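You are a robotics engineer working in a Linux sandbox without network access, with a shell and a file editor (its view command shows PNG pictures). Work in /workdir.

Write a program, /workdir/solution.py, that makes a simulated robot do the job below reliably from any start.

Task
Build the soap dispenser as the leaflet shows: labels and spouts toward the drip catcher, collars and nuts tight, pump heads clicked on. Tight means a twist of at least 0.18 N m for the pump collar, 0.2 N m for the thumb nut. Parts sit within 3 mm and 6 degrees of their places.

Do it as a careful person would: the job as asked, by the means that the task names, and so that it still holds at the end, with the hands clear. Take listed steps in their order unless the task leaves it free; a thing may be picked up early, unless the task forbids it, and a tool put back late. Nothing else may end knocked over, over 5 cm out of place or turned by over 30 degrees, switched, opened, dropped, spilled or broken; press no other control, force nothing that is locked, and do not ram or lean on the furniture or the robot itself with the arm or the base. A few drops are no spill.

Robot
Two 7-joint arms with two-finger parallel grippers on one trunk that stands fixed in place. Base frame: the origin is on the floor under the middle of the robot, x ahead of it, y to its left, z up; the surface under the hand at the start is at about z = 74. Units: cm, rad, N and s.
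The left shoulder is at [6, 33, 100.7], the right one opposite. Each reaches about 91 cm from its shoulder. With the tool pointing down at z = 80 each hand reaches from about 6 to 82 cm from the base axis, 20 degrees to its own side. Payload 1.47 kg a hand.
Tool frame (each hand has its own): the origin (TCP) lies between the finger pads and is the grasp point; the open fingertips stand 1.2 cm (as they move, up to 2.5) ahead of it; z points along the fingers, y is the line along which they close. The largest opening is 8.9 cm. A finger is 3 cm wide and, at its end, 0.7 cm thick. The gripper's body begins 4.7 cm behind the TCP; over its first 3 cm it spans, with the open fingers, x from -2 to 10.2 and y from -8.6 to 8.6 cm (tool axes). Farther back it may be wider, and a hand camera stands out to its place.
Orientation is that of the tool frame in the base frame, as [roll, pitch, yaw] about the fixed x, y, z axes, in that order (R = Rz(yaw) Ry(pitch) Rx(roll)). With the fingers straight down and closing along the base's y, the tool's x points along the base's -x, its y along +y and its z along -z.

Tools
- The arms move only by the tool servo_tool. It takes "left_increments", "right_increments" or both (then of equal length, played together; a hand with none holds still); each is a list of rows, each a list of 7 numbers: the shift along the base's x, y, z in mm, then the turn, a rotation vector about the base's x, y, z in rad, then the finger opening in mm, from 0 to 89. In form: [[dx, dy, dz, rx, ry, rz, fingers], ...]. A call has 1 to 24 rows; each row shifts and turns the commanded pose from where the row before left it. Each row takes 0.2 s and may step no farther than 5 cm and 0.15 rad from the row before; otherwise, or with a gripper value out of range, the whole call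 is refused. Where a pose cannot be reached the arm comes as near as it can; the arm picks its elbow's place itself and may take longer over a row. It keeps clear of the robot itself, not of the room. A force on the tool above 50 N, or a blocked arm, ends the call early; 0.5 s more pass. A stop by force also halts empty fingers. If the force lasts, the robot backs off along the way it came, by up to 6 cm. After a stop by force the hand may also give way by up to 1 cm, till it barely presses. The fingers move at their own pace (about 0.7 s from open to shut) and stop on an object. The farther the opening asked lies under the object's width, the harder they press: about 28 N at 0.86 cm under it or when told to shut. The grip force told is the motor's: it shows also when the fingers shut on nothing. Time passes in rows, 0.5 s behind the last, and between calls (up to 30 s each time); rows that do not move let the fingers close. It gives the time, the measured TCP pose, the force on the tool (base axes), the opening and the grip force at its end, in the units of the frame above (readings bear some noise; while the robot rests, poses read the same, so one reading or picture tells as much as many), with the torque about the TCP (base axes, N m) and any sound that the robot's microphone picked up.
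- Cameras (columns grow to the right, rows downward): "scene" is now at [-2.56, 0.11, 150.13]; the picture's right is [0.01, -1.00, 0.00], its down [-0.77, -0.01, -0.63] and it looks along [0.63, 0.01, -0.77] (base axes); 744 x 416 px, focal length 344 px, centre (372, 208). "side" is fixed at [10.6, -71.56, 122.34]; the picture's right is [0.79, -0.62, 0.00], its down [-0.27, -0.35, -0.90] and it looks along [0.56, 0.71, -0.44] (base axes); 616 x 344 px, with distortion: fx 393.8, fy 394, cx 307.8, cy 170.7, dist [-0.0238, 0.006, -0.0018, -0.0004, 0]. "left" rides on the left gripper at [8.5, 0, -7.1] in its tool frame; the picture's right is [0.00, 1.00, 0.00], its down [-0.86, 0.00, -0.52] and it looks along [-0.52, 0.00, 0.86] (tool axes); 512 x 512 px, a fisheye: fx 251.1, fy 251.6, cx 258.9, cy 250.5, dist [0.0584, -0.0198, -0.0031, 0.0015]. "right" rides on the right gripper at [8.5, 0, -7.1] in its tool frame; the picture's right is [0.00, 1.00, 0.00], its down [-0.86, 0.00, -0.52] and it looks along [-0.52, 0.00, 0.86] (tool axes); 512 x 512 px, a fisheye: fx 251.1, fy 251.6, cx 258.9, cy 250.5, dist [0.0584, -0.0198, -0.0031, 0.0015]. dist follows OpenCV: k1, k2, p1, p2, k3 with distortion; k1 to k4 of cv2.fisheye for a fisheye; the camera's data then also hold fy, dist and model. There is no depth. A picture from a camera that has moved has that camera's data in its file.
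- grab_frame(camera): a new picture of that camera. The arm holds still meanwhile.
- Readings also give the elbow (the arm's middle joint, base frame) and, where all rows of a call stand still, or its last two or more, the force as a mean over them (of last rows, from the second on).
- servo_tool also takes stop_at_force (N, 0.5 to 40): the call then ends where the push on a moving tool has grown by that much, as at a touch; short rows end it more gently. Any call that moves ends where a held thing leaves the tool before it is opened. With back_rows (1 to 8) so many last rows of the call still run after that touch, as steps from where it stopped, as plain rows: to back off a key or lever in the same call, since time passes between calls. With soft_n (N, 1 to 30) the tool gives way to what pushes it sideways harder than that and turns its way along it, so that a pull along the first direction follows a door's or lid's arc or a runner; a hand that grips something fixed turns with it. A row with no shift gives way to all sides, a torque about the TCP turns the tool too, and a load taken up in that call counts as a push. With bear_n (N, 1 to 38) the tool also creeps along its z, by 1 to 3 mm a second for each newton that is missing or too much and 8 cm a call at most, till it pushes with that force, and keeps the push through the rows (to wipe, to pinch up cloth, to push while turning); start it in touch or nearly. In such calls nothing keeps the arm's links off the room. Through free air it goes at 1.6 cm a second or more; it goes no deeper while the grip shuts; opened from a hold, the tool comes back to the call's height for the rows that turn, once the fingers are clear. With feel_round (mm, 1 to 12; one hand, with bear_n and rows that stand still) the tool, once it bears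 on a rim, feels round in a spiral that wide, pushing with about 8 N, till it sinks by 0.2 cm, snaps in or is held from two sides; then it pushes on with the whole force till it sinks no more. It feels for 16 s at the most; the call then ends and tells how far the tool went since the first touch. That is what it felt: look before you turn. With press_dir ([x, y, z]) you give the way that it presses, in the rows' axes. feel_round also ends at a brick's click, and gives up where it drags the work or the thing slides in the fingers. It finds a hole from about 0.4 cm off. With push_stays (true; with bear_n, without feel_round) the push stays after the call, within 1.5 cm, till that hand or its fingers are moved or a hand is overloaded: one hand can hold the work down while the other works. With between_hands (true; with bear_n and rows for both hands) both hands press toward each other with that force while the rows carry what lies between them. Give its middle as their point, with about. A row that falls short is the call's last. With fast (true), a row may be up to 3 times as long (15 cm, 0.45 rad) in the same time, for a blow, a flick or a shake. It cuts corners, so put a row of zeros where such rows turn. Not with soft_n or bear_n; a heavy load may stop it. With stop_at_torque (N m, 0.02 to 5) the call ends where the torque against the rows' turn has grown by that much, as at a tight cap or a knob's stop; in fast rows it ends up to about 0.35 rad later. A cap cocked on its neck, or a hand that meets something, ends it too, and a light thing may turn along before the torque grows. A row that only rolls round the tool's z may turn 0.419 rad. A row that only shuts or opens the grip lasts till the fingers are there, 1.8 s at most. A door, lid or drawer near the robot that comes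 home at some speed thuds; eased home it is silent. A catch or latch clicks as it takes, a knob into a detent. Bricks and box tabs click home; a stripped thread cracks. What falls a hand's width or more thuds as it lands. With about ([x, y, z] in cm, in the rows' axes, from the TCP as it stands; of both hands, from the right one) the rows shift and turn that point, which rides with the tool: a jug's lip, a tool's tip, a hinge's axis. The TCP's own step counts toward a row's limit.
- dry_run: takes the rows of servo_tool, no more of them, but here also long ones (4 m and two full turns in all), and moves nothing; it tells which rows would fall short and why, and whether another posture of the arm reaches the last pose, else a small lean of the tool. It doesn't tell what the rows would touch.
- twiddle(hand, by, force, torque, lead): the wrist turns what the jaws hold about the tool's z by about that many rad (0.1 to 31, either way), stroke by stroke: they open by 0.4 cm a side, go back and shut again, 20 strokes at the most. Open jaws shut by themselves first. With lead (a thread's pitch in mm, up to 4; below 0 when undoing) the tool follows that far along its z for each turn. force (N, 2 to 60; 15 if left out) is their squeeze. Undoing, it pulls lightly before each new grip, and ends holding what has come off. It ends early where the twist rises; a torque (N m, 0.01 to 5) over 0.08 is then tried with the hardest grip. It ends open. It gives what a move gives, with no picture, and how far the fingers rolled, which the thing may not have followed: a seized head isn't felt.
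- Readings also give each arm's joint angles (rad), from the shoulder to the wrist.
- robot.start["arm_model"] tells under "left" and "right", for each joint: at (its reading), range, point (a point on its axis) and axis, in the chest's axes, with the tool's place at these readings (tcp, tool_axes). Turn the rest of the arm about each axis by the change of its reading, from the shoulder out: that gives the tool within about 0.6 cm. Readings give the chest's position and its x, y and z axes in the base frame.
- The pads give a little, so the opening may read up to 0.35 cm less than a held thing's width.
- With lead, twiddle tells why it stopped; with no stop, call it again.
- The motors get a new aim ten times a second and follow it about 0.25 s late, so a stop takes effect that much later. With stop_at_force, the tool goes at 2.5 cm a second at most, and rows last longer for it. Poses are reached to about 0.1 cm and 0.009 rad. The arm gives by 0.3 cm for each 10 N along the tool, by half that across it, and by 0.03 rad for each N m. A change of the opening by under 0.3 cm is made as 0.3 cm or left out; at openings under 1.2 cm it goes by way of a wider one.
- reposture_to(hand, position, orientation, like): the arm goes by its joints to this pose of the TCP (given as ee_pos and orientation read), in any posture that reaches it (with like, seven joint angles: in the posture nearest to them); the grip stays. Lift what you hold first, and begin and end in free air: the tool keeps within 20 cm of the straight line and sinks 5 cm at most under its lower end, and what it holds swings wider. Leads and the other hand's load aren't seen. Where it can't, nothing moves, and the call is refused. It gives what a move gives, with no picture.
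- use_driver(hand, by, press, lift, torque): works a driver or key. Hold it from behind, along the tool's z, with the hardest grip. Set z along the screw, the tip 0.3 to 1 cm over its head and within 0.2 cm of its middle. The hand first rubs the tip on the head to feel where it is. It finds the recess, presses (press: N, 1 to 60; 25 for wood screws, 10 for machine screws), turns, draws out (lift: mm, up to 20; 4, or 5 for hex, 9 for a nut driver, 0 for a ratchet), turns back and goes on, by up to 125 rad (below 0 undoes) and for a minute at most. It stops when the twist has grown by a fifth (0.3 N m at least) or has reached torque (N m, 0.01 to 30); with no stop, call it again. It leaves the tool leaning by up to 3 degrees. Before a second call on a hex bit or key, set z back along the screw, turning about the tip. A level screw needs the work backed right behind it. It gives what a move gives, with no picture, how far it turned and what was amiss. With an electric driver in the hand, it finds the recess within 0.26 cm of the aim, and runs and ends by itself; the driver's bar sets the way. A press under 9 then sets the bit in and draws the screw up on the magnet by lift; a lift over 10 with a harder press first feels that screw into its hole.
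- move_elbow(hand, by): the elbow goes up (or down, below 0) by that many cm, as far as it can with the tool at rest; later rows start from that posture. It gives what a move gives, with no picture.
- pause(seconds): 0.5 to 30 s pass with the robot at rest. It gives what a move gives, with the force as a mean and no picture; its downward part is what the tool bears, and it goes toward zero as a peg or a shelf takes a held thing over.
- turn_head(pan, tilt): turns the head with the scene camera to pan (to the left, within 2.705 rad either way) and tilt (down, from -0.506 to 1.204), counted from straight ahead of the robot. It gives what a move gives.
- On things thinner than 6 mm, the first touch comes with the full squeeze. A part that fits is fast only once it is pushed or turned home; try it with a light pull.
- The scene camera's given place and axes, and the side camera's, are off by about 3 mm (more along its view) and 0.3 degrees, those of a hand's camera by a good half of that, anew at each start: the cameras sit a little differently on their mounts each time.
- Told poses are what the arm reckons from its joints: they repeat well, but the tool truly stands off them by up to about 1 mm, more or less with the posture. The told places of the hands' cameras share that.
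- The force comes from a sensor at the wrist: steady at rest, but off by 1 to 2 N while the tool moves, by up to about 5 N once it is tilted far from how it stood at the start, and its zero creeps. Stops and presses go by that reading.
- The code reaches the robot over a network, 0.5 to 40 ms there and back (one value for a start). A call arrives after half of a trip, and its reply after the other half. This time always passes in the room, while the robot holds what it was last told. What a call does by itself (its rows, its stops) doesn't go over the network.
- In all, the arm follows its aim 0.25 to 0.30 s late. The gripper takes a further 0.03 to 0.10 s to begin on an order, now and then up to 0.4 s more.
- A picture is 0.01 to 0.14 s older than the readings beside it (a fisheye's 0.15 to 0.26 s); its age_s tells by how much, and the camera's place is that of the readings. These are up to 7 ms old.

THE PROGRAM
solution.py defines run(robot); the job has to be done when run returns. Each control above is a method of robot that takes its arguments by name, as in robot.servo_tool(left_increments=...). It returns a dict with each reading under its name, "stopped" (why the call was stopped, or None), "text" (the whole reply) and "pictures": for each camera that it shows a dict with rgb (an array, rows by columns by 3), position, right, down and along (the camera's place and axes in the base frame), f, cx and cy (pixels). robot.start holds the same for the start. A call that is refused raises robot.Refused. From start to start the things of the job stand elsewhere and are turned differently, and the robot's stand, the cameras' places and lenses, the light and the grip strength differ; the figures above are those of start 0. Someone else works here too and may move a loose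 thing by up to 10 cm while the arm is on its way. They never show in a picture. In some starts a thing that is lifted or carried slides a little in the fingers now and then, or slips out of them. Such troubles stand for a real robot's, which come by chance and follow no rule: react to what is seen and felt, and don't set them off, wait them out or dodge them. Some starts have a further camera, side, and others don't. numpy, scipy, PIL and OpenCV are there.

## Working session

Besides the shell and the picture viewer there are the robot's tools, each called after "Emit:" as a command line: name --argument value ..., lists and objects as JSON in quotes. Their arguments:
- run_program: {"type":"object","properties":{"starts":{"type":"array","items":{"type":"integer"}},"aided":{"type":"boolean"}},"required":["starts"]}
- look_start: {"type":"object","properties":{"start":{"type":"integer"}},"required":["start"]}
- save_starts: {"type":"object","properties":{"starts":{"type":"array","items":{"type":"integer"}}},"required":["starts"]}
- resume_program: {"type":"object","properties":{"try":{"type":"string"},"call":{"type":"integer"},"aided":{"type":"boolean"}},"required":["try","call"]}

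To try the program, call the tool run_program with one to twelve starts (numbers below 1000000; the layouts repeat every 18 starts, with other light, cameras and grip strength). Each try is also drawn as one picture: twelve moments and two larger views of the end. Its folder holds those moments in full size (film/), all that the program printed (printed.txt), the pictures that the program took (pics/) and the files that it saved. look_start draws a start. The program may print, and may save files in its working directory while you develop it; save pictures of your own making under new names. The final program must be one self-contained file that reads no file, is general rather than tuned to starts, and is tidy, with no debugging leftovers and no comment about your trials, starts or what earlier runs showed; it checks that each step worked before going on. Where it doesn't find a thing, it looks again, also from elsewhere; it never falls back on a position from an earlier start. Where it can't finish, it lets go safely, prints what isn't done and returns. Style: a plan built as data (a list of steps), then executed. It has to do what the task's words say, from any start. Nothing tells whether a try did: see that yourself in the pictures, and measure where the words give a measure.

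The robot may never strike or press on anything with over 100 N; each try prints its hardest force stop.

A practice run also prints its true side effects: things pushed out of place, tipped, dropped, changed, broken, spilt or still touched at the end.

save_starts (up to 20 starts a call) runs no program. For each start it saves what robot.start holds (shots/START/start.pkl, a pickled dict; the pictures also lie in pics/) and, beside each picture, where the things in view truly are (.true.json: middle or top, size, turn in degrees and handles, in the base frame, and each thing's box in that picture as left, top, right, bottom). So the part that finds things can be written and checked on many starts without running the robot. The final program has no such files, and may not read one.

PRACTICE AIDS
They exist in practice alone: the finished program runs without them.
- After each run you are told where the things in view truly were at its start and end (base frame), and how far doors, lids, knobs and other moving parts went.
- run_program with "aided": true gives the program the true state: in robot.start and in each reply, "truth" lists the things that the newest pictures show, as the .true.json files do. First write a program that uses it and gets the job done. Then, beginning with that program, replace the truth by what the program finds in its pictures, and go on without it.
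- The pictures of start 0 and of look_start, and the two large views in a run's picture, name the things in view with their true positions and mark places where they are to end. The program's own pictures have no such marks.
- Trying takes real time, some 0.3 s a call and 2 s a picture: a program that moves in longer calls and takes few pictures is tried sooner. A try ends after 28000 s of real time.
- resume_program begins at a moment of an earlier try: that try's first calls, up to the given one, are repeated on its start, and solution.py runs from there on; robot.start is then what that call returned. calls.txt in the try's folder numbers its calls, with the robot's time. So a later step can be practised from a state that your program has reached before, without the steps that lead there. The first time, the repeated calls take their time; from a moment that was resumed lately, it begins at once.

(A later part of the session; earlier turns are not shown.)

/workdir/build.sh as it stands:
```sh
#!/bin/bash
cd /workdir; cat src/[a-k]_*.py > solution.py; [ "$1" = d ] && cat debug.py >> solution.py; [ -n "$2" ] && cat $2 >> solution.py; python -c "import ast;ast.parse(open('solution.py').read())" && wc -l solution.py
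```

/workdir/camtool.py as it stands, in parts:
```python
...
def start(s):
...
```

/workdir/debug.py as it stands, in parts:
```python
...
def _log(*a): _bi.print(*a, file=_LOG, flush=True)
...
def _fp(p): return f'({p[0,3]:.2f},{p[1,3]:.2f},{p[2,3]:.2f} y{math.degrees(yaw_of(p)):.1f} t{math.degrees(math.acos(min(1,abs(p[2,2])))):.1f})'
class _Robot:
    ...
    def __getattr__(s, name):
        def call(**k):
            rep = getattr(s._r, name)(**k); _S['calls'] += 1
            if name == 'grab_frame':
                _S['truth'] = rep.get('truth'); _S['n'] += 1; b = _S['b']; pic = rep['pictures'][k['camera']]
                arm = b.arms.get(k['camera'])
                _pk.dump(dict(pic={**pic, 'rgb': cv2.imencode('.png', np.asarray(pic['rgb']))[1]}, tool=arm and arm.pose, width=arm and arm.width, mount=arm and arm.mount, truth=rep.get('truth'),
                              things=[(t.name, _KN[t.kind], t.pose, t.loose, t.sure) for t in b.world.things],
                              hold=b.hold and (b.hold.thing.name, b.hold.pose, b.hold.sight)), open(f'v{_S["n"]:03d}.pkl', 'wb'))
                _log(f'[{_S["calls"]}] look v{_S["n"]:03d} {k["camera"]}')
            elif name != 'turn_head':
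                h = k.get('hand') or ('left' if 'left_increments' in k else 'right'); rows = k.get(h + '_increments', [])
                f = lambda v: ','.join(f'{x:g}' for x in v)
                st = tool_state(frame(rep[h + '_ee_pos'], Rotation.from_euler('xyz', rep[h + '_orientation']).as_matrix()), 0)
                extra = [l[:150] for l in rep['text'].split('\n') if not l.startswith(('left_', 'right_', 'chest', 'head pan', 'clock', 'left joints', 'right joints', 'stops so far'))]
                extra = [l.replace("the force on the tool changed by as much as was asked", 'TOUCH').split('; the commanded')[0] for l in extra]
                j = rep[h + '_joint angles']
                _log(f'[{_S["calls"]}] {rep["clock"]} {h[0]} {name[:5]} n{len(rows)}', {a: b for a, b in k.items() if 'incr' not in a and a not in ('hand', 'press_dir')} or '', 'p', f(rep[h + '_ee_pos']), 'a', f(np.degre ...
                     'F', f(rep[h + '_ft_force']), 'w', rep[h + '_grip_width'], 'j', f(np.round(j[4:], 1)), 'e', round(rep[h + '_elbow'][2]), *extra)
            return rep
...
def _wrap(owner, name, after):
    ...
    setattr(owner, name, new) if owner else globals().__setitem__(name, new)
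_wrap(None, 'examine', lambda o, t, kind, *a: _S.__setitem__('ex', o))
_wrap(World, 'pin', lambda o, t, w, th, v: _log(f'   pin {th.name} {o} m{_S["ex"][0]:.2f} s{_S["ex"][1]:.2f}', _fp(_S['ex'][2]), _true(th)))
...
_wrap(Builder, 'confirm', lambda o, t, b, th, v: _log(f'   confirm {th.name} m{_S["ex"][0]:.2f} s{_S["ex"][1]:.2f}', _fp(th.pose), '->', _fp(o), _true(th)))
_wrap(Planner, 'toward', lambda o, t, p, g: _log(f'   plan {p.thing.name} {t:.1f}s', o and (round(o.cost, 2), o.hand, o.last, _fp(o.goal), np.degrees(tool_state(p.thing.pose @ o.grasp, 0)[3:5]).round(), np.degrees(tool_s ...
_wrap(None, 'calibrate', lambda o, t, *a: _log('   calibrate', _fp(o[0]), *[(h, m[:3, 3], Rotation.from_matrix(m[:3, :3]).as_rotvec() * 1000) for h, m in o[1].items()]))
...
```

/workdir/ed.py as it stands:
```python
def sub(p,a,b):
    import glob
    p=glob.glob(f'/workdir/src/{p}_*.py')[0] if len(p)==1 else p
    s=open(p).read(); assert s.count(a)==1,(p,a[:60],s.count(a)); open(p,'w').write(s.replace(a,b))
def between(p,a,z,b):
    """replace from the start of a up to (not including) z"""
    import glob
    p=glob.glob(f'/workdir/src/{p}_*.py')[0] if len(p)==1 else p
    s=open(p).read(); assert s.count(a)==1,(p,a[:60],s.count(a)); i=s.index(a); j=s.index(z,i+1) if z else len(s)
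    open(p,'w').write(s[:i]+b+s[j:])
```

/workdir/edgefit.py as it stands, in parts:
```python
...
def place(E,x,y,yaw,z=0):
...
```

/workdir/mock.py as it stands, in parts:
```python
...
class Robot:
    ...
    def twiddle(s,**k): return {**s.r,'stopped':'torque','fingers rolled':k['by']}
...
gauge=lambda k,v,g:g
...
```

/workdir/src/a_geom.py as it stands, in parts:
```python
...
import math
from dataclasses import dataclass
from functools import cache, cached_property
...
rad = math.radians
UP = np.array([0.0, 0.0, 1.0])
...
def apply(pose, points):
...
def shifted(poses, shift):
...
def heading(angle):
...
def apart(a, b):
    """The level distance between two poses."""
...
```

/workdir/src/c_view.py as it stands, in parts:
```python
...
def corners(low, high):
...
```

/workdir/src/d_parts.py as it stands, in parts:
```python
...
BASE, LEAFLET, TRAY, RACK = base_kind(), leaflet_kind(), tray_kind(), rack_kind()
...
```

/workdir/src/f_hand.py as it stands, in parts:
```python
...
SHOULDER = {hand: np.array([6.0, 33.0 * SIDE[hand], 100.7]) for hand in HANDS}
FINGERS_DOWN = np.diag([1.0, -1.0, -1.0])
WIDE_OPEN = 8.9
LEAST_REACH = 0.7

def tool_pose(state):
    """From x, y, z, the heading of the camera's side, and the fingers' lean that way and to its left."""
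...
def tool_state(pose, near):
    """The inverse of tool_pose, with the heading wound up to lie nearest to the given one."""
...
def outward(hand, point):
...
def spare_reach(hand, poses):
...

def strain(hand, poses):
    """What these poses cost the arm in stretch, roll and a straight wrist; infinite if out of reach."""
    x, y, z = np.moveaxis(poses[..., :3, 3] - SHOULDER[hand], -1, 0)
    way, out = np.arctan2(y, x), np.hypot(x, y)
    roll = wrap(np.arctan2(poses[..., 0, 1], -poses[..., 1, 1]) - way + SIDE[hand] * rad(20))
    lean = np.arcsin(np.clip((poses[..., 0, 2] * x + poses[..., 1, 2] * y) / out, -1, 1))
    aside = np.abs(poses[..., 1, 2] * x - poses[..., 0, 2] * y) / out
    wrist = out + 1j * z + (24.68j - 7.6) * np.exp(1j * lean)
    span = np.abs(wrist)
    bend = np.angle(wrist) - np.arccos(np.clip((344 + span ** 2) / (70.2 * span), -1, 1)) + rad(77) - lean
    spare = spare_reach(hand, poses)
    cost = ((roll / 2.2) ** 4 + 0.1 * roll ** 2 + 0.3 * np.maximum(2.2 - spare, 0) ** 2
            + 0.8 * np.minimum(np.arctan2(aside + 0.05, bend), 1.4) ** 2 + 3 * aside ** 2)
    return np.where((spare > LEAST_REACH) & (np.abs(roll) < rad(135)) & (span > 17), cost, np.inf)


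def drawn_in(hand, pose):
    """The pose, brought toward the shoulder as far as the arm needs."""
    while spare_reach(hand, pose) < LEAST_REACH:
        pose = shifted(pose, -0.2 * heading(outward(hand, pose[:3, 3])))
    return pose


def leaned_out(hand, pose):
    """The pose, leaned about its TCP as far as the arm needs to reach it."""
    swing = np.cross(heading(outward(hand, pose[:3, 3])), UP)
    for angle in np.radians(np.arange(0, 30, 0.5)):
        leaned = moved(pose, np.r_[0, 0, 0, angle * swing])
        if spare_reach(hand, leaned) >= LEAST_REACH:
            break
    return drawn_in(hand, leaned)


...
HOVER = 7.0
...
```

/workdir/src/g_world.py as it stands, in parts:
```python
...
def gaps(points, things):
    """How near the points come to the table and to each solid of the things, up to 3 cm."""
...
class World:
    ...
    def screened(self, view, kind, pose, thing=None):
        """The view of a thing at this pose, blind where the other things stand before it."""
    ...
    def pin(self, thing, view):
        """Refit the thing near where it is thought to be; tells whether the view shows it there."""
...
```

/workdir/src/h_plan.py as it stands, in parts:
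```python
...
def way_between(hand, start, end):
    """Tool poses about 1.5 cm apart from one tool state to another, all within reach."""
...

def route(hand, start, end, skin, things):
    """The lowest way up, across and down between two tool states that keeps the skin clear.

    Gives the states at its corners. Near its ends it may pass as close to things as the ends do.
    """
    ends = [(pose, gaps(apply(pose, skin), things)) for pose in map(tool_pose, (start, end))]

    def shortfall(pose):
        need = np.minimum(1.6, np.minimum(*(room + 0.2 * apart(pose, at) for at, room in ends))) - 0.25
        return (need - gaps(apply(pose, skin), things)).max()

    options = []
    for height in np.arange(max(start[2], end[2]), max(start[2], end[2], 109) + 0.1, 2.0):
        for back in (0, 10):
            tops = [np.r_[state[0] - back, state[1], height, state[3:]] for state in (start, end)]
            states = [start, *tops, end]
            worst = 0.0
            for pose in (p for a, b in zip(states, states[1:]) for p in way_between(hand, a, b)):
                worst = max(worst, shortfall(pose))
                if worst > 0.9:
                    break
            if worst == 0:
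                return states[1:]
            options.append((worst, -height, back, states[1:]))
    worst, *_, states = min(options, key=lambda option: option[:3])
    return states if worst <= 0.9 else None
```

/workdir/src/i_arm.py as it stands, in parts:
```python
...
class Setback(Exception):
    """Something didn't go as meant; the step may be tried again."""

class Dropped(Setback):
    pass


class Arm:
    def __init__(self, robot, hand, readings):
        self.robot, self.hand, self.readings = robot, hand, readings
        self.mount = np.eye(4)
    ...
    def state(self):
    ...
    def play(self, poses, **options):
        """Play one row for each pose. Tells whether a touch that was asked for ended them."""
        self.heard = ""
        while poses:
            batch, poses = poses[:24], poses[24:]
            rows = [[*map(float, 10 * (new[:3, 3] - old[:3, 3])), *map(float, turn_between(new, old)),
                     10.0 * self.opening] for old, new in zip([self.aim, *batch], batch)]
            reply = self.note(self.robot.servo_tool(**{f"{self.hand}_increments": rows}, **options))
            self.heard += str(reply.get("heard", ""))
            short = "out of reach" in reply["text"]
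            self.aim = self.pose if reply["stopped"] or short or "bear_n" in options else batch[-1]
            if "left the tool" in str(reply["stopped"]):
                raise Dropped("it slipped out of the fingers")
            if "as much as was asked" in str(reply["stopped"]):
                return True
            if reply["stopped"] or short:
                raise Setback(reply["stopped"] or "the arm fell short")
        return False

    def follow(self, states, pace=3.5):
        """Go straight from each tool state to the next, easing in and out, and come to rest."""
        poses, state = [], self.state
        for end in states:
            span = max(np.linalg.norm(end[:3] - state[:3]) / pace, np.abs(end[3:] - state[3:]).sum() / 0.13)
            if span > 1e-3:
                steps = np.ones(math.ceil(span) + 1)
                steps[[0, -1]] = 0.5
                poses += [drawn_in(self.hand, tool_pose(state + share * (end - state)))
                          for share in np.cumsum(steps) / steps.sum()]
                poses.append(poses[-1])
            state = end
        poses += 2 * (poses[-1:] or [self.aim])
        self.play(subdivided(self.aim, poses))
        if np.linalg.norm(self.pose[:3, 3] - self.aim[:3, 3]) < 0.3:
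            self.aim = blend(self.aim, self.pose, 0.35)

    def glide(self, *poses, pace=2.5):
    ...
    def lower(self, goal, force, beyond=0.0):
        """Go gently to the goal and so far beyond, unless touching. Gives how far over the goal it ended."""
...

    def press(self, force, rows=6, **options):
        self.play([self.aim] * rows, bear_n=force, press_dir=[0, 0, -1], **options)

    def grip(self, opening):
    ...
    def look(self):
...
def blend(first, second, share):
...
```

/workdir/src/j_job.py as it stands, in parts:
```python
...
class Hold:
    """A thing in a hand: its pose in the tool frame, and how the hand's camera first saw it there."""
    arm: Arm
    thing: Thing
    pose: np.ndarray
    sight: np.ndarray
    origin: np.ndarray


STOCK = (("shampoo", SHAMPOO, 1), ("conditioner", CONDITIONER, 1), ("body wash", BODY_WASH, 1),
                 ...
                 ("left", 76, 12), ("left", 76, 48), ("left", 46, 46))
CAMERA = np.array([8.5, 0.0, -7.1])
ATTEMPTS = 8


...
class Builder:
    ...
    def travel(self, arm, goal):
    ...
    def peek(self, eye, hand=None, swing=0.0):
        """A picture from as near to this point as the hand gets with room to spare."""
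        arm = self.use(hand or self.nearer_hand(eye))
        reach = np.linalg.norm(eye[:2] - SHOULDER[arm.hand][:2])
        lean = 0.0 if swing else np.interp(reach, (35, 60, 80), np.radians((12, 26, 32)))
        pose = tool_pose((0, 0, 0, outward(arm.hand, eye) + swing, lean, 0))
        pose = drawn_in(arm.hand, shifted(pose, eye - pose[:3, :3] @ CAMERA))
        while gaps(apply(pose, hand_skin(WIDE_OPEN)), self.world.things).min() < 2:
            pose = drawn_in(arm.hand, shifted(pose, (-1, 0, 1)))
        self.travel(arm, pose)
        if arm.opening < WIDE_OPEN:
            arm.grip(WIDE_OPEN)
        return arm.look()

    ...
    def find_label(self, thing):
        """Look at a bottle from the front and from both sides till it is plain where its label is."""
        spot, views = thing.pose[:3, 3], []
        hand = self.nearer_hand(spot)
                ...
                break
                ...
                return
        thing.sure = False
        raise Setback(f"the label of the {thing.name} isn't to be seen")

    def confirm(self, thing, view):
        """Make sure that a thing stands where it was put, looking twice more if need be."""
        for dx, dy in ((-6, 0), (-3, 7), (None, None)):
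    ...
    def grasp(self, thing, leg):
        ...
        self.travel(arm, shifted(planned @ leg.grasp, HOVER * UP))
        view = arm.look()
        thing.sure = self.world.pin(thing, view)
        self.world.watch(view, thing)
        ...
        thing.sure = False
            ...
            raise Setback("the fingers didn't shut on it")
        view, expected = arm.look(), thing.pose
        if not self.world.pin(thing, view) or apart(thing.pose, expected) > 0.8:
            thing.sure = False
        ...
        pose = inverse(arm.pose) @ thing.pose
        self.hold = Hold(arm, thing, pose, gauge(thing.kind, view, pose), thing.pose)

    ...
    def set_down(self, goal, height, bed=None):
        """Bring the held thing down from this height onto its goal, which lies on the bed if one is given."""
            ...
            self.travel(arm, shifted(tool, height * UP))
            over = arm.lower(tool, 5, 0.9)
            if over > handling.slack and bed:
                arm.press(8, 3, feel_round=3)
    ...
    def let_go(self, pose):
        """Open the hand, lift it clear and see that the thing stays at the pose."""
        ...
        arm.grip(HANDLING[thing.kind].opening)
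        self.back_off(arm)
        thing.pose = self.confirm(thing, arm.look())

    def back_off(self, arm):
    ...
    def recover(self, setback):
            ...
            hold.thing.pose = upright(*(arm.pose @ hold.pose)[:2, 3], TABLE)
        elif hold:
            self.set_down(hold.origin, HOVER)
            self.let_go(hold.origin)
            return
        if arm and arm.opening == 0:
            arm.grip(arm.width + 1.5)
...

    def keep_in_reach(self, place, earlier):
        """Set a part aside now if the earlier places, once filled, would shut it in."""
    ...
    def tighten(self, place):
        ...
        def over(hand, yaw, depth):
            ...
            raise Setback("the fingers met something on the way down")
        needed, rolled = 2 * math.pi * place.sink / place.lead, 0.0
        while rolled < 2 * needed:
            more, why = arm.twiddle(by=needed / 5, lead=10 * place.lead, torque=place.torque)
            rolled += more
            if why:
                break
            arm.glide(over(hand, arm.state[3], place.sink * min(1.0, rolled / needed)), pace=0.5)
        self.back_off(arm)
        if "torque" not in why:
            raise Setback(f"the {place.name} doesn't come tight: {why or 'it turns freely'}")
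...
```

```bash
cd /workdir && python - <<'EOF'
from ed import *
import re,glob
# near limit
sub('f','''def strain(hand, poses):''','''def elbow_room(poses):
    """How far the fingers and the hand's camera stay outside the robot's own space."""
    points = np.stack([poses[..., :2, 3], poses[..., :2, 3] + poses[..., :2, :3] @ CAMERA])
    shoulder = np.hypot(points[..., 0] - SHOULDER["left"][0], np.abs(points[..., 1]) - SHOULDER["left"][1])
    return np.minimum(shoulder - 20.5, points[..., 0] - 19).min(0)


def strain(hand, poses):''')
sub('f',"WIDE_OPEN = 8.9\n","CAMERA = np.array([8.5, 0.0, -7.1])\nWIDE_OPEN = 8.9\n")
sub('j',"CAMERA = np.array([8.5, 0.0, -7.1])\n","")
sub('f',"    spare = spare_reach(hand, poses)\n","    spare, room = spare_reach(hand, poses), elbow_room(poses)\n")
sub('f',"+ 3 * aside ** 2)\n","+ 3 * aside ** 2\n            + 0.08 * np.maximum(5 - room, 0) ** 2)\n")
sub('f',"(span > 17), cost, np.inf)","(span > 17) & (room > 0), cost, np.inf)")
between('f','def drawn_in','def leaned_out','''def in_reach(hand, pose):
    """The pose, brought toward the shoulder or away from the robot as far as the arm needs."""
    while spare_reach(hand, pose) < LEAST_REACH:
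        pose = shifted(pose, -0.2 * heading(outward(hand, pose[:3, 3])))
    while elbow_room(pose) < 0:
        pose = shifted(pose, (0.2, 0, 0))
    return pose


''')
for f in glob.glob('src/*.py'):
    s=open(f).read(); open(f,'w').write(s.replace('drawn_in','in_reach'))
between('h','def route(hand',None,'''def route(hand, start, end, skin, things):
    """The lowest way up, across and down between two tool states that keeps the skin clear, or None.

    Gives the states at its corners. Near its ends it may pass as close to things as the ends do.
    """
    def room(pose):
        return gaps(apply(pose, skin), things)

    ends = [(pose, room(pose)) for pose in map(tool_pose, (start, end))]

    def clear(pose, margin):
        need = np.minimum(*(there + margin / 8 * apart(pose, at) for at, there in ends))
        return (room(pose) > np.minimum(need, margin) - 0.25).all()

    lowest = max(start[2], end[2])
    for margin, height, back in product((1.6, 0.7), np.arange(lowest, max(lowest, 109) + 0.1, 2.0), (0, 10)):
        tops = [np.r_[state[0] - back * (state[0] > 50), state[1], height, state[3:]] for state in (start, end)]
        states = [start, *tops, end]
        if all(room(tool_pose(top)).min() > 0.1 for top in tops) and all(
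                clear(pose, margin) for a, b in zip(states, states[1:]) for pose in way_between(hand, a, b)):
            return states[1:]
    return None
''')
sub('i','''class Dropped(Setback):
    pass
''','''class Dropped(Setback):
    pass


class FellShort(Setback):
    pass
''')
sub('i','''            if "left the tool" in str(reply["stopped"]):
                raise Dropped("it slipped out of the fingers")
            if "as much as was asked" in str(reply["stopped"]):
                return True
            if reply["stopped"] or short:
                raise Setback(reply["stopped"] or "the arm fell short")
''','''            why = reply["stopped"] or ""
            if "left the tool" in why:
                raise Dropped("it slipped out of the fingers")
            if "as much as was asked" in why or ("feel_round" in options and "its limit" not in why):
                return True
            if why:
                raise Setback(why)
            if short:
                raise FellShort("the arm fell short")
''')
sub('i','''        if np.linalg.norm(self.pose[:3, 3] - self.aim[:3, 3]) < 0.3:
            self.aim = blend(self.aim, self.pose, 0.35)
''','''        off = np.linalg.norm(self.pose[:3, 3] - self.aim[:3, 3])
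        self.aim = blend(self.aim, self.pose, np.interp(off, (0.08, 0.2), (0.35, 1)))
''')
sub('i','''    def press(self''','''    def pull(self, height, force):
        """Go gently up; tells whether something held the hand back."""
        return self.play([shifted(self.aim, z * UP) for z in np.linspace(0, height, math.ceil(height / 0.4) + 1)[1:]],
                         stop_at_force=force)

    def press(self''')
sub('j','''        self.travel(arm, pose)
        if arm.opening < WIDE_OPEN:''','''        with suppress(FellShort):
            self.travel(arm, pose)
        if arm.opening < WIDE_OPEN:''')
sub('a',"from dataclasses","from contextlib import suppress\nfrom dataclasses")
sub('j','''        thing.sure = False
        if arm.lower(tool, 6) > 0.35:
            raise Setback("the fingers met something on the way down")
        arm.grip(0)
''','''        thing.sure, expected = False, thing.pose
        if arm.lower(tool, 6) > 0.35:
            raise Setback("the fingers met something on the way down")
        if not self.world.pin(thing, arm.look()) or apart(thing.pose, expected) > 0.5:
            thing.sure = False
            raise Setback("it has been moved")
        thing.sure = False
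        arm.grip(0)
''')
sub('j',"        view, expected = arm.look(), thing.pose\n","        view = arm.look()\n")
sub('j','''        elif hold:
            self.set_down(hold.origin, HOVER)
            self.let_go(hold.origin)
            return
''','''        elif hold and not arm.pull(max(0.5, hold.clear - arm.pose[2, 3]), 8):
            self.set_down(hold.origin, HOVER)
            self.let_go(hold.origin)
            return
        elif hold:
            self.hold, hold.thing.sure = None, False
''')
sub('j',"    origin: np.ndarray\n","    origin: np.ndarray\n    clear: float               # the height of the tool at which the thing is free to move sideways\n")
sub('j',"gauge(thing.kind, view, pose), thing.pose)","gauge(thing.kind, view, pose), thing.pose, tool[2, 3] + HOVER)")
sub('j',"            over = arm.lower(tool, 5, 0.9)\n","            hold.clear = tool[2, 3] + height\n            over = arm.lower(tool, 5, 0.9)\n")
between('j',"        needed, rolled = 2","        self.back_off(arm)\n        if \"torque\"",'''        needed, rolled = 2 * math.pi * place.sink / place.lead, 0.0
        spell = 4.2 if arm.aim[2, 2] > -math.cos(rad(1.2)) else 15
        while rolled < 2 * needed:
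            more, why = arm.twiddle(by=spell, lead=10 * place.lead, torque=place.torque)
            rolled += more
            if why:
                break
            arm.glide(over(hand, arm.state[3], place.sink * min(1.0, rolled / needed)), pace=0.5)
''')
# debug: base tracking values, shorter log
sub('debug.py',"_wrap(Planner, 'toward'",'''def _based(o, t, b, th, v):
    m, sh, p = _ex0(BASE, b.base.pose, b.world.screened(v, BASE, b.base.pose, b.base)); _log(f'   base m{m:.2f} s{sh:.2f}', _fp(p))
_wrap(Builder, 'confirm', _based)
_wrap(Planner, 'toward\'''')
sub('debug.py',"_wrap(None, 'examine'","_ex0 = examine\n_wrap(None, 'examine'")
sub('debug.py',"(round(o.cost, 2), o.hand, o.last, _fp(o.goal), np.degrees(tool_state(p.thing.pose @ o.grasp, 0)[3:5]).round(), np.degrees(tool_state(o.goal @ o.grasp, 0)[3:5]).round())","f'{o.cost:.1f} {o.hand[0]} {o.last} {_fp(o.goal)} {np.degrees(tool_state(p.thing.pose @ o.grasp, 0)[3:]).round()} {np.degrees(tool_state(o.goal @ o.grasp, 0)[3]):.0f}'")
sub('debug.py',"{a: b for a, b in k.items() if 'incr' not in a and a not in ('hand', 'press_dir')} or ''","' '.join(f'{a[:4]}={b:.3g}' for a, b in k.items() if 'incr' not in a and a not in ('hand', 'press_dir'))")
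EOF
cat > notight.py <<'EOF'
def _nt(b, place): return True
Builder.tighten = _nt
EOF
export OMP_NUM_THREADS=1; (python mock.py 0 1 2 3 4 5 6 7 8 > o1.txt 2>&1 &); timeout 550 python mock.py 9 10 11 12 13 14 15 16 17 > o2.txt 2>&1; sleep 15; cat o1.txt o2.txt | grep -v J7
```

```text
== start 0
   rows 1952 calls 204 cpu 4
== start 1
   rows 1869 calls 200 cpu 5
== start 2
   rows 1967 calls 205 cpu 6
== start 3
   rows 1966 calls 208 cpu 5
== start 4
   shampoo l cost 5.1 (90,16 y141)->(65,2 y-0) lean 46 roll 33->-93 
   rows 1951 calls 203 cpu 6
== start 5
   rows 2002 calls 206 cpu 5
== start 6
   shampoo l cost 6.2 (90,11 y124)->(60,38 y150) lean 46 roll -2->5 ASIDE
   conditioner l cost 5.9 (72,20 y-144)->(65,-10 y0) lean 40 roll -93->77 
   rows 1937 calls 209 cpu 7
== start 7
   rows 1960 calls 203 cpu 4
== start 8
   body wash l cost 3.7 (77,4 y170)->(40,-2 y120) lean 16 roll 2->-24 ASIDE
   rows 2096 calls 218 cpu 9
== start 9
   rows 2008 calls 207 cpu 4
== start 10
   shampoo l cost 5.7 (84,47 y-131)->(65,12 y-0) lean 40 roll -52->110 
   rows 1990 calls 206 cpu 5
== start 11
   rows 2017 calls 208 cpu 5
== start 12
   conditioner l cost 3.1 (75,29 y-152)->(55,28 y-90) lean 8 roll -49->16 ASIDE
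   rows 2022 calls 212 cpu 7
== start 13
   rows 1945 calls 205 cpu 5
== start 14
   shampoo l cost 3.9 (85,28 y-163)->(60,28 y180) lean 24 roll 11->-5 ASIDE
   conditioner l cost 3.5 (82,36 y-173)->(60,28 y150) lean 16 roll 5->-25 ASIDE
   rows 2166 calls 229 cpu 10
== start 15
   rows 1982 calls 204 cpu 5
== start 16
   lock bar l cost 5.1 (78,22 y-5)->(60,33 y90) lean -0 roll -86->0 ASIDE
   rows 2010 calls 214 cpu 6
== start 17
   rows 1947 calls 202 cpu 5
```

```bash
cd /workdir && echo "ATTEMPTS = 5" >> notight.py && ./build.sh d notight.py
```

```text
1712 solution.py
```

Emit:
run_program --starts '[1,2,3,4,5,6,7,8]' --aided true

```text
start 1: the program ran to its end; ended at 311 s after 127 calls; force stops 0; side effects: none; picture: runs/016_start1/film.png
truly, at the start (base frame, cm): shampoo bottle middle [68.9, 18.2, 79.5], turned -87.0 degrees; pump tube middle [73.4, -34.0, 81.3], turned 82.0 degrees; conditioner bottle middle [47.1, 16.5, 79.5], turned 42.0 degrees; pump tube middle [72.6, -39.5, 81.3], turned 82.0 degrees; body wash bottle middle [63.9, 31.6, 79.5], turned -16.0 degrees; pump tube middle [71.9, -44.9, 81.3], turned 82.0 degrees; lock bar middle [77.2, -2.7, 74.4], turned -104.0 degrees; drip catcher middle [34.8, -3.7, 74.8], turned 124.0 degrees; pump collar middle [57.4, -37.8, 75.2], turned 64.0 degrees; pump head middle [49.3, -33.9, 75.4], turned -116.0 degrees; pump collar middle [54.6, -43.5, 75.2], turned 64.0 degrees; pump head middle [46.5, -39.6, 75.4], turned -116.0 degrees; pump collar middle [51.9, -49.3, 75.2], turned 64.0 degrees; pump head middle [43.7, -45.4, 75.4], turned -116.0 degrees; thumb nut middle [48.5, -54.0, 75.1], turned 64.0 degrees; thumb nut middle [41.3, -50.5, 75.1], turned 64.0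 degrees
truly, at the end (base frame, cm): shampoo bottle middle [65.0, -3.0, 80.7], turned -91.0 degrees; pump tube middle [73.4, -34.0, 81.3], turned 82.0 degrees; conditioner bottle middle [65.0, -10.0, 80.7], turned -91.0 degrees; pump tube middle [72.6, -39.5, 81.3], turned 82.0 degrees; body wash bottle middle [65.0, -17.1, 80.7], turned -90.0 degrees; pump tube middle [71.9, -44.9, 81.3], turned 82.0 degrees; lock bar middle [77.2, -2.7, 74.4], turned -104.0 degrees; drip catcher middle [58.9, -10.0, 76.0], turned 90.0 degrees; pump collar middle [57.4, -37.8, 75.2], turned 64.0 degrees; pump head middle [49.3, -33.9, 75.4], turned -116.0 degrees; pump collar middle [54.6, -43.5, 75.2], turned 64.0 degrees; pump head middle [46.5, -39.6, 75.4], turned -116.0 degrees; pump collar middle [51.9, -49.3, 75.2], turned 64.0 degrees; pump head middle [43.7, -45.4, 75.4], turned -116.0 degrees; thumb nut middle [48.5, -54.0, 75.1], turned 64.0 degrees; thumb nut middle [41.3, -50.5, 75.1], turned 64.0 degrees
280.0 put the body wash bottle in place   again: the label of the body wash isn't to be seen
307.2 put the body wash bottle in place Stopped: the label of the body wash isn't to be seen
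311.1 put the body wash bottle in place Not done: put the body wash bottle in place; put the shampoo tube in place; put the condit
cpu 37

start 2: the program ran to its end; ended at 928 s after 409 calls; force stops 0; side effects: none; picture: runs/016_start2/film.png
truly, at the start (base frame, cm): shampoo bottle middle [77.8, 27.5, 79.5], turned -18.0 degrees; pump tube middle [71.5, -21.3, 81.3], turned 76.0 degrees; conditioner bottle middle [75.0, 3.8, 79.5], turned 68.0 degrees; pump tube middle [70.2, -26.6, 81.3], turned 76.0 degrees; body wash bottle middle [41.7, 25.5, 79.5], turned -58.0 degrees; pump tube middle [68.9, -32.0, 81.3], turned 76.0 degrees; lock bar middle [58.2, 30.2, 74.4], turned -59.0 degrees; drip catcher middle [43.8, 3.5, 74.8], turned -79.0 degrees; pump collar middle [57.3, -23.4, 75.2], turned 79.0 degrees; pump head middle [48.5, -21.6, 75.4], turned -101.0 degrees; pump collar middle [56.1, -29.6, 75.2], turned 79.0 degrees; pump head middle [47.3, -27.9, 75.4], turned -101.0 degrees; pump collar middle [54.9, -35.9, 75.2], turned 79.0 degrees; pump head middle [46.0, -34.2, 75.4], turned -101.0 degrees; thumb nut middle [52.8, -41.3, 75.1], turned 79.0 degrees; thumb nut middle [45.0, -39.8, 75.1], turned 79.0 degrees
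truly, at the end (base frame, cm): shampoo bottle middle [65.0, 7.1, 80.7], turned -90.0 degrees; pump tube middle [65.1, -7.0, 83.4], turned 92.0 degrees; conditioner bottle middle [65.0, 0.0, 80.7], turned -90.0 degrees; pump tube middle [65.1, 0.0, 83.4], turned 95.0 degrees; body wash bottle middle [65.0, -7.0, 80.7], turned -90.0 degrees; pump tube middle [65.1, 7.1, 83.4], turned 107.0 degrees; lock bar middle [65.0, -0.1, 85.0], turned -90.0 degrees; drip catcher middle [59.0, 0.0, 76.0], turned -90.0 degrees; pump collar middle [65.0, -7.0, 86.5], turned 61.0 degrees; pump head middle [48.5, -21.6, 75.4], turned -101.0 degrees; pump collar middle [65.0, 7.1, 86.5], turned 111.0 degrees; pump head middle [47.3, -27.9, 75.4], turned -101.0 degrees; pump collar middle [65.0, 0.0, 86.5], turned 107.0 degrees; pump head middle [46.0, -34.2, 75.4], turned -101.0 degrees; thumb nut middle [65.0, -12.5, 86.7], turned 60.0 degrees; thumb nut middle [44.6, -39.6, 75.1], turned 78.0 degrees
126.4 put the drip catcher in place   again: it slipped out of the fingers
258.6 put the shampoo bottle in place   again: the shampoo doesn't go down to its seat
540.6 put the shampoo tube in place   again: it doesn't sit right in the fingers
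833.0 put the left thumb nut in place   again: the fingers didn't shut on it
919.8 put the left thumb nut in place Stopped: the fingers didn't shut on it
928.5 put the left thumb nut in place Not done: put the left thumb nut in place; tighten the left thumb nut; put the shampoo hea
cpu 52

start 3: the program ran to its end; ended at 534 s after 216 calls; force stops 0; side effects: none; picture: runs/016_start3/film.png
truly, at the start (base frame, cm): shampoo bottle middle [81.7, 29.4, 79.5], turned 29.0 degrees; pump tube middle [68.6, -15.8, 81.3], turned 96.0 degrees; conditioner bottle middle [66.9, 26.4, 79.5], turned 152.0 degrees; pump tube middle [69.2, -21.2, 81.3], turned 96.0 degrees; body wash bottle middle [75.3, 1.7, 79.5], turned -134.0 degrees; pump tube middle [69.8, -26.7, 81.3], turned 96.0 degrees; lock bar middle [57.6, 38.2, 74.4], turned -87.0 degrees; drip catcher middle [36.4, 18.4, 74.8], turned 82.0 degrees; pump collar middle [58.3, -16.1, 75.2], turned 88.0 degrees; pump head middle [49.3, -15.8, 75.4], turned -92.0 degrees; pump collar middle [58.0, -22.5, 75.2], turned 88.0 degrees; pump head middle [49.0, -22.2, 75.4], turned -92.0 degrees; pump collar middle [57.8, -28.9, 75.2], turned 88.0 degrees; pump head middle [48.8, -28.6, 75.4], turned -92.0 degrees; thumb nut middle [56.6, -34.6, 75.1], turned 88.0 degrees; thumb nut middle [48.6, -34.3, 75.1], turned 88.0 degrees
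truly, at the end (base frame, cm): shampoo bottle middle [88.0, 33.6, 76.7], turned -140.0 degrees; pump tube middle [68.6, -15.8, 81.3], turned 96.0 degrees; conditioner bottle middle [66.9, 26.4, 79.5], turned 152.0 degrees; pump tube middle [69.2, -21.2, 81.3], turned 96.0 degrees; body wash bottle middle [75.3, 1.7, 79.5], turned -134.0 degrees; pump tube middle [69.8, -26.7, 81.3], turned 96.0 degrees; lock bar middle [57.6, 38.2, 74.4], turned -87.0 degrees; drip catcher middle [58.8, 5.1, 76.0], turned 90.0 degrees; pump collar middle [58.3, -16.1, 75.2], turned 88.0 degrees; pump head middle [49.3, -15.8, 75.4], turned -92.0 degrees; pump collar middle [58.0, -22.5, 75.2], turned 88.0 degrees; pump head middle [49.0, -22.2, 75.4], turned -92.0 degrees; pump collar middle [57.8, -28.9, 75.2], turned 88.0 degrees; pump head middle [48.8, -28.6, 75.4], turned -92.0 degrees; thumb nut middle [56.6, -34.6, 75.1], turned 88.0 degrees; thumb nut middle [48.6, -34.3, 75.1], turned 88.0 degrees
129.1 put the drip catcher in place   again: it has been moved
312.6 put the shampoo bottle in place   again: the shampoo doesn't go down to its seat
356.2 put the shampoo bottle in place   again: it slipped out of the fingers
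415.2 put the shampoo bottle in place   again: the shampoo isn't to be seen
529.3 put the shampoo bottle in place Stopped: the shampoo isn't to be seen
533.6 put the shampoo bottle in place Not done: put the shampoo bottle in place; put the conditioner bottle in place; put the bo
cpu 48

start 4: the program ran to its end; ended at 437 s after 176 calls; force stops 0; side effects: none; picture: runs/016_start4/film.png
truly, at the start (base frame, cm): shampoo bottle middle [89.5, 16.1, 79.5], turned 51.0 degrees; pump tube middle [74.4, -32.5, 81.3], turned 84.0 degrees; conditioner bottle middle [29.8, 17.1, 79.5], turned 78.0 degrees; pump tube middle [73.8, -37.9, 81.3], turned 84.0 degrees; body wash bottle middle [75.1, -15.7, 79.5], turned 21.0 degrees; pump tube middle [73.2, -43.4, 81.3], turned 84.0 degrees; lock bar middle [50.5, 40.8, 74.4], turned 59.0 degrees; drip catcher middle [36.9, 1.9, 74.8], turned 107.0 degrees; pump collar middle [61.0, -33.1, 75.2], turned 74.0 degrees; pump head middle [52.3, -30.7, 75.4], turned -106.0 degrees; pump collar middle [59.3, -39.3, 75.2], turned 74.0 degrees; pump head middle [50.6, -36.9, 75.4], turned -106.0 degrees; pump collar middle [57.5, -45.5, 75.2], turned 74.0 degrees; pump head middle [48.9, -43.1, 75.4], turned -106.0 degrees; thumb nut middle [55.1, -50.7, 75.1], turned 74.0 degrees; thumb nut middle [47.4, -48.5, 75.1], turned 74.0 degrees
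truly, at the end (base frame, cm): shampoo bottle middle [65.0, 2.0, 80.7], turned -91.0 degrees; pump tube middle [74.4, -32.5, 81.3], turned 84.0 degrees; conditioner bottle middle [65.0, -4.9, 80.7], turned -90.0 degrees; pump tube middle [73.8, -37.9, 81.3], turned 84.0 degrees; body wash bottle middle [65.0, -12.0, 80.7], turned -90.0 degrees; pump tube middle [73.2, -43.4, 81.3], turned 84.0 degrees; lock bar middle [50.5, 40.8, 74.4], turned 59.0 degrees; drip catcher middle [59.0, -5.0, 76.0], turned 90.0 degrees; pump collar middle [61.0, -33.1, 75.2], turned 74.0 degrees; pump head middle [52.3, -30.7, 75.4], turned -106.0 degrees; pump collar middle [59.3, -39.3, 75.2], turned 74.0 degrees; pump head middle [50.6, -36.9, 75.4], turned -106.0 degrees; pump collar middle [57.5, -45.5, 75.2], turned 74.0 degrees; pump head middle [48.9, -43.1, 75.4], turned -106.0 degrees; thumb nut middle [55.1, -50.7, 75.1], turned 74.0 degrees; thumb nut middle [47.4, -48.5, 75.1], turned 74.0 degrees
355.4 put the body wash bottle in place   again: the body wash doesn't go down to its seat
412.7 put the body wash bottle in place   again: the label of the body wash isn't to be seen
433.3 put the body wash bottle in place Stopped: the label of the body wash isn't to be seen
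437.4 put the body wash bottle in place Not done: put the body wash bottle in place; put the shampoo tube in place; put the condit
cpu 40

start 5: the program ran to its end; ended at 216 s after 92 calls; force stops 0; side effects: none; picture: runs/016_start5/film.png
truly, at the start (base frame, cm): shampoo bottle middle [77.0, 22.2, 79.5], turned -131.0 degrees; pump tube middle [76.0, -8.5, 81.3], turned 78.0 degrees; conditioner bottle middle [85.2, 34.7, 79.5], turned 160.0 degrees; pump tube middle [74.8, -13.9, 81.3], turned 78.0 degrees; body wash bottle middle [35.7, 43.8, 79.5], turned -150.0 degrees; pump tube middle [73.7, -19.3, 81.3], turned 78.0 degrees; lock bar middle [62.7, 42.1, 74.4], turned -107.0 degrees; drip catcher middle [47.2, 28.6, 74.8], turned 106.0 degrees; pump collar middle [57.4, -14.1, 75.2], turned 93.0 degrees; pump head middle [48.4, -14.5, 75.4], turned -87.0 degrees; pump collar middle [57.7, -20.4, 75.2], turned 93.0 degrees; pump head middle [48.7, -20.9, 75.4], turned -87.0 degrees; pump collar middle [58.0, -26.8, 75.2], turned 93.0 degrees; pump head middle [49.1, -27.3, 75.4], turned -87.0 degrees; thumb nut middle [57.3, -32.6, 75.1], turned 93.0 degrees; thumb nut middle [49.4, -33.0, 75.1], turned 93.0 degrees
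truly, at the end (base frame, cm): shampoo bottle middle [65.0, 17.0, 80.7], turned -91.0 degrees; pump tube middle [76.0, -8.5, 81.3], turned 78.0 degrees; conditioner bottle middle [85.2, 34.7, 79.5], turned 160.0 degrees; pump tube middle [74.8, -13.9, 81.3], turned 78.0 degrees; body wash bottle middle [35.7, 43.8, 79.5], turned -150.0 degrees; pump tube middle [73.7, -19.3, 81.3], turned 78.0 degrees; lock bar middle [62.7, 42.1, 74.4], turned -107.0 degrees; drip catcher middle [58.9, 10.1, 76.0], turned 90.0 degrees; pump collar middle [57.4, -14.1, 75.2], turned 93.0 degrees; pump head middle [48.4, -14.5, 75.4], turned -87.0 degrees; pump collar middle [57.7, -20.4, 75.2], turned 93.0 degrees; pump head middle [48.7, -20.9, 75.4], turned -87.0 degrees; pump collar middle [58.0, -26.8, 75.2], turned 93.0 degrees; pump head middle [49.1, -27.3, 75.4], turned -87.0 degrees; thumb nut middle [57.3, -32.6, 75.1], turned 93.0 degrees; thumb nut middle [49.4, -33.0, 75.1], turned 93.0 degrees
184.9 put the shampoo bottle in place   again: the label of the shampoo isn't to be seen
211.7 put the shampoo bottle in place Stopped: the label of the shampoo isn't to be seen
215.6 put the shampoo bottle in place Not done: put the shampoo bottle in place; put the conditioner bottle in place; put the bo
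cpu 37

start 6: the program ran to its end; ended at 352 s after 146 calls; force stops 0; side effects: none; picture: runs/016_start6/film.png
truly, at the start (base frame, cm): shampoo bottle middle [90.5, 11.3, 79.5], turned 34.0 degrees; pump tube middle [75.2, -32.3, 81.3], turned 67.0 degrees; conditioner bottle middle [72.2, 19.8, 79.5], turned 126.0 degrees; pump tube middle [73.1, -37.3, 81.3], turned 67.0 degrees; body wash bottle middle [49.0, 23.9, 79.5], turned -44.0 degrees; pump tube middle [71.0, -42.4, 81.3], turned 67.0 degrees; lock bar middle [49.1, -5.1, 74.4], turned -87.0 degrees; drip catcher middle [36.4, 0.4, 74.8], turned -68.0 degrees; pump collar middle [50.3, -33.6, 75.2], turned 119.0 degrees; pump head middle [42.4, -38.0, 75.4], turned -61.0 degrees; pump collar middle [53.4, -39.2, 75.2], turned 119.0 degrees; pump head middle [45.6, -43.6, 75.4], turned -61.0 degrees; pump collar middle [56.5, -44.8, 75.2], turned 119.0 degrees; pump head middle [48.7, -49.2, 75.4], turned -61.0 degrees; thumb nut middle [58.4, -50.3, 75.1], turned 119.0 degrees; thumb nut middle [51.5, -54.2, 75.1], turned 119.0 degrees
truly, at the end (base frame, cm): shampoo bottle middle [65.0, -3.0, 80.7], turned -89.0 degrees; pump tube middle [75.2, -32.3, 81.3], turned 67.0 degrees; conditioner bottle middle [65.0, -10.0, 80.7], turned -90.0 degrees; pump tube middle [73.1, -37.3, 81.3], turned 67.0 degrees; body wash bottle middle [65.0, -17.0, 80.7], turned -89.0 degrees; pump tube middle [71.0, -42.4, 81.3], turned 67.0 degrees; lock bar middle [49.1, -5.1, 74.4], turned -87.0 degrees; drip catcher middle [59.0, -9.9, 76.0], turned -90.0 degrees; pump collar middle [50.3, -33.6, 75.2], turned 119.0 degrees; pump head middle [42.4, -38.0, 75.4], turned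 -61.0 degrees; pump collar middle [53.4, -39.2, 75.2], turned 119.0 degrees; pump head middle [45.6, -43.6, 75.4], turned -61.0 degrees; pump collar middle [56.5, -44.8, 75.2], turned 119.0 degrees; pump head middle [48.7, -49.2, 75.4], turned -61.0 degrees; thumb nut middle [58.4, -50.3, 75.1], turned 119.0 degrees; thumb nut middle [51.5, -54.2, 75.1], turned 119.0 degrees
320.6 put the body wash bottle in place   again: the label of the body wash isn't to be seen
348.2 put the body wash bottle in place Stopped: the label of the body wash isn't to be seen
352.1 put the body wash bottle in place Not done: put the body wash bottle in place; put the shampoo tube in place; put the condit
cpu 40

start 7: the program ran to its end; ended at 699 s after 317 calls; force stops 0; side effects: none; picture: runs/016_start7/film.png
truly, at the start (base frame, cm): shampoo bottle middle [75.3, 30.8, 79.5], turned 83.0 degrees; pump tube middle [81.4, -18.0, 81.3], turned 86.0 degrees; conditioner bottle middle [72.2, 18.2, 79.5], turned -28.0 degrees; pump tube middle [81.0, -23.5, 81.3], turned 86.0 degrees; body wash bottle middle [47.1, 7.8, 79.5], turned -71.0 degrees; pump tube middle [80.7, -29.0, 81.3], turned 86.0 degrees; lock bar middle [64.0, 26.1, 74.4], turned -88.0 degrees; drip catcher middle [39.8, 24.1, 74.8], turned 8.0 degrees; pump collar middle [61.2, -29.7, 75.2], turned 94.0 degrees; pump head middle [52.2, -30.3, 75.4], turned -86.0 degrees; pump collar middle [61.6, -36.1, 75.2], turned 94.0 degrees; pump head middle [52.7, -36.7, 75.4], turned -86.0 degrees; pump collar middle [62.1, -42.5, 75.2], turned 94.0 degrees; pump head middle [53.1, -43.1, 75.4], turned -86.0 degrees; thumb nut middle [61.4, -48.2, 75.1], turned 94.0 degrees; thumb nut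 middle [53.5, -48.8, 75.1], turned 94.0 degrees
truly, at the end (base frame, cm): shampoo bottle middle [70.0, 2.0, 80.7], turned -91.0 degrees; pump tube middle [70.0, -11.9, 83.4], turned 86.0 degrees; conditioner bottle middle [70.0, -5.0, 80.7], turned -90.0 degrees; pump tube middle [70.0, -5.0, 83.4], turned 102.0 degrees; body wash bottle middle [70.0, -11.9, 80.7], turned -90.0 degrees; pump tube middle [70.1, 2.0, 83.4], turned 116.0 degrees; lock bar middle [70.0, -5.0, 85.0], turned -90.0 degrees; drip catcher middle [64.0, -5.0, 76.0], turned -90.0 degrees; pump collar middle [70.0, -11.9, 86.5], turned 123.0 degrees; pump head middle [52.2, -30.3, 75.4], turned -86.0 degrees; pump collar middle [70.0, 2.0, 86.5], turned 122.0 degrees; pump head middle [52.7, -36.7, 75.4], turned -86.0 degrees; pump collar middle [70.0, -5.0, 86.5], turned 139.0 degrees; pump head middle [53.1, -43.1, 75.4], turned -86.0 degrees; thumb nut middle [61.5, -48.2, 75.1], turned 94.0 degrees; thumb nut middle [53.5, -48.8, 75.1], turned 94.0 degrees
240.1 put the body wash bottle in place   again: it has been moved
521.3 put the lock bar in place   again: it slipped out of the fingers
583.5 put the right thumb nut in place   again: the fingers didn't shut on it
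688.8 put the right thumb nut in place Stopped: the fingers didn't shut on it
698.9 put the right thumb nut in place Not done: put the right thumb nut in place; tighten the right thumb nut; put the left thum
cpu 49

start 8: the program ran to its end; ended at 350 s after 154 calls; force stops 0; side effects: none; picture: runs/016_start8/film.png
truly, at the start (base frame, cm): shampoo bottle middle [74.4, 40.3, 79.5], turned 143.0 degrees; pump tube middle [76.7, -12.0, 81.3], turned 78.0 degrees; conditioner bottle middle [75.4, 15.9, 79.5], turned 29.0 degrees; pump tube middle [75.5, -17.4, 81.3], turned 78.0 degrees; body wash bottle middle [76.7, 4.5, 79.5], turned 80.0 degrees; pump tube middle [74.4, -22.8, 81.3], turned 78.0 degrees; lock bar middle [60.0, 50.9, 74.4], turned -103.0 degrees; drip catcher middle [41.1, 9.8, 74.8], turned -97.0 degrees; pump collar middle [62.0, -11.8, 75.2], turned 87.0 degrees; pump head middle [53.0, -11.3, 75.4], turned -93.0 degrees; pump collar middle [61.6, -18.2, 75.2], turned 87.0 degrees; pump head middle [52.6, -17.7, 75.4], turned -93.0 degrees; pump collar middle [61.3, -24.6, 75.2], turned 87.0 degrees; pump head middle [52.3, -24.1, 75.4], turned -93.0 degrees; thumb nut middle [59.9, -30.2, 75.1], turned 87.0 degrees; thumb nut middle [51.9, -29.8, 75.1], turned 87.0 degrees
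truly, at the end (base frame, cm): shampoo bottle middle [65.0, 17.0, 80.7], turned -90.0 degrees; pump tube middle [76.7, -12.0, 81.3], turned 78.0 degrees; conditioner bottle middle [75.4, 15.9, 79.5], turned 29.0 degrees; pump tube middle [75.5, -17.4, 81.3], turned 78.0 degrees; body wash bottle middle [76.7, 4.5, 79.5], turned 80.0 degrees; pump tube middle [74.4, -22.8, 81.3], turned 78.0 degrees; lock bar middle [60.0, 50.9, 74.4], turned -103.0 degrees; drip catcher middle [58.9, 10.1, 76.0], turned -91.0 degrees; pump collar middle [62.0, -11.8, 75.2], turned 87.0 degrees; pump head middle [53.0, -11.3, 75.4], turned -93.0 degrees; pump collar middle [61.6, -18.2, 75.2], turned 87.0 degrees; pump head middle [52.6, -17.7, 75.4], turned -93.0 degrees; pump collar middle [61.3, -24.6, 75.2], turned 87.0 degrees; pump head middle [52.3, -24.1, 75.4], turned -93.0 degrees; thumb nut middle [59.9, -30.2, 75.1], turned 87.0 degrees; thumb nut middle [51.9, -29.8, 75.1], turned 87.0 degrees
179.0 put the shampoo bottle in place   again: it doesn't sit right in the fingers
216.1 put the shampoo bottle in place   again: it has been moved
316.2 put the shampoo bottle in place   again: the label of the shampoo isn't to be seen
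344.3 put the shampoo bottle in place Stopped: the label of the shampoo isn't to be seen
349.9 put the shampoo bottle in place Not done: put the shampoo bottle in place; put the conditioner bottle in place; put the bo
cpu 41
```

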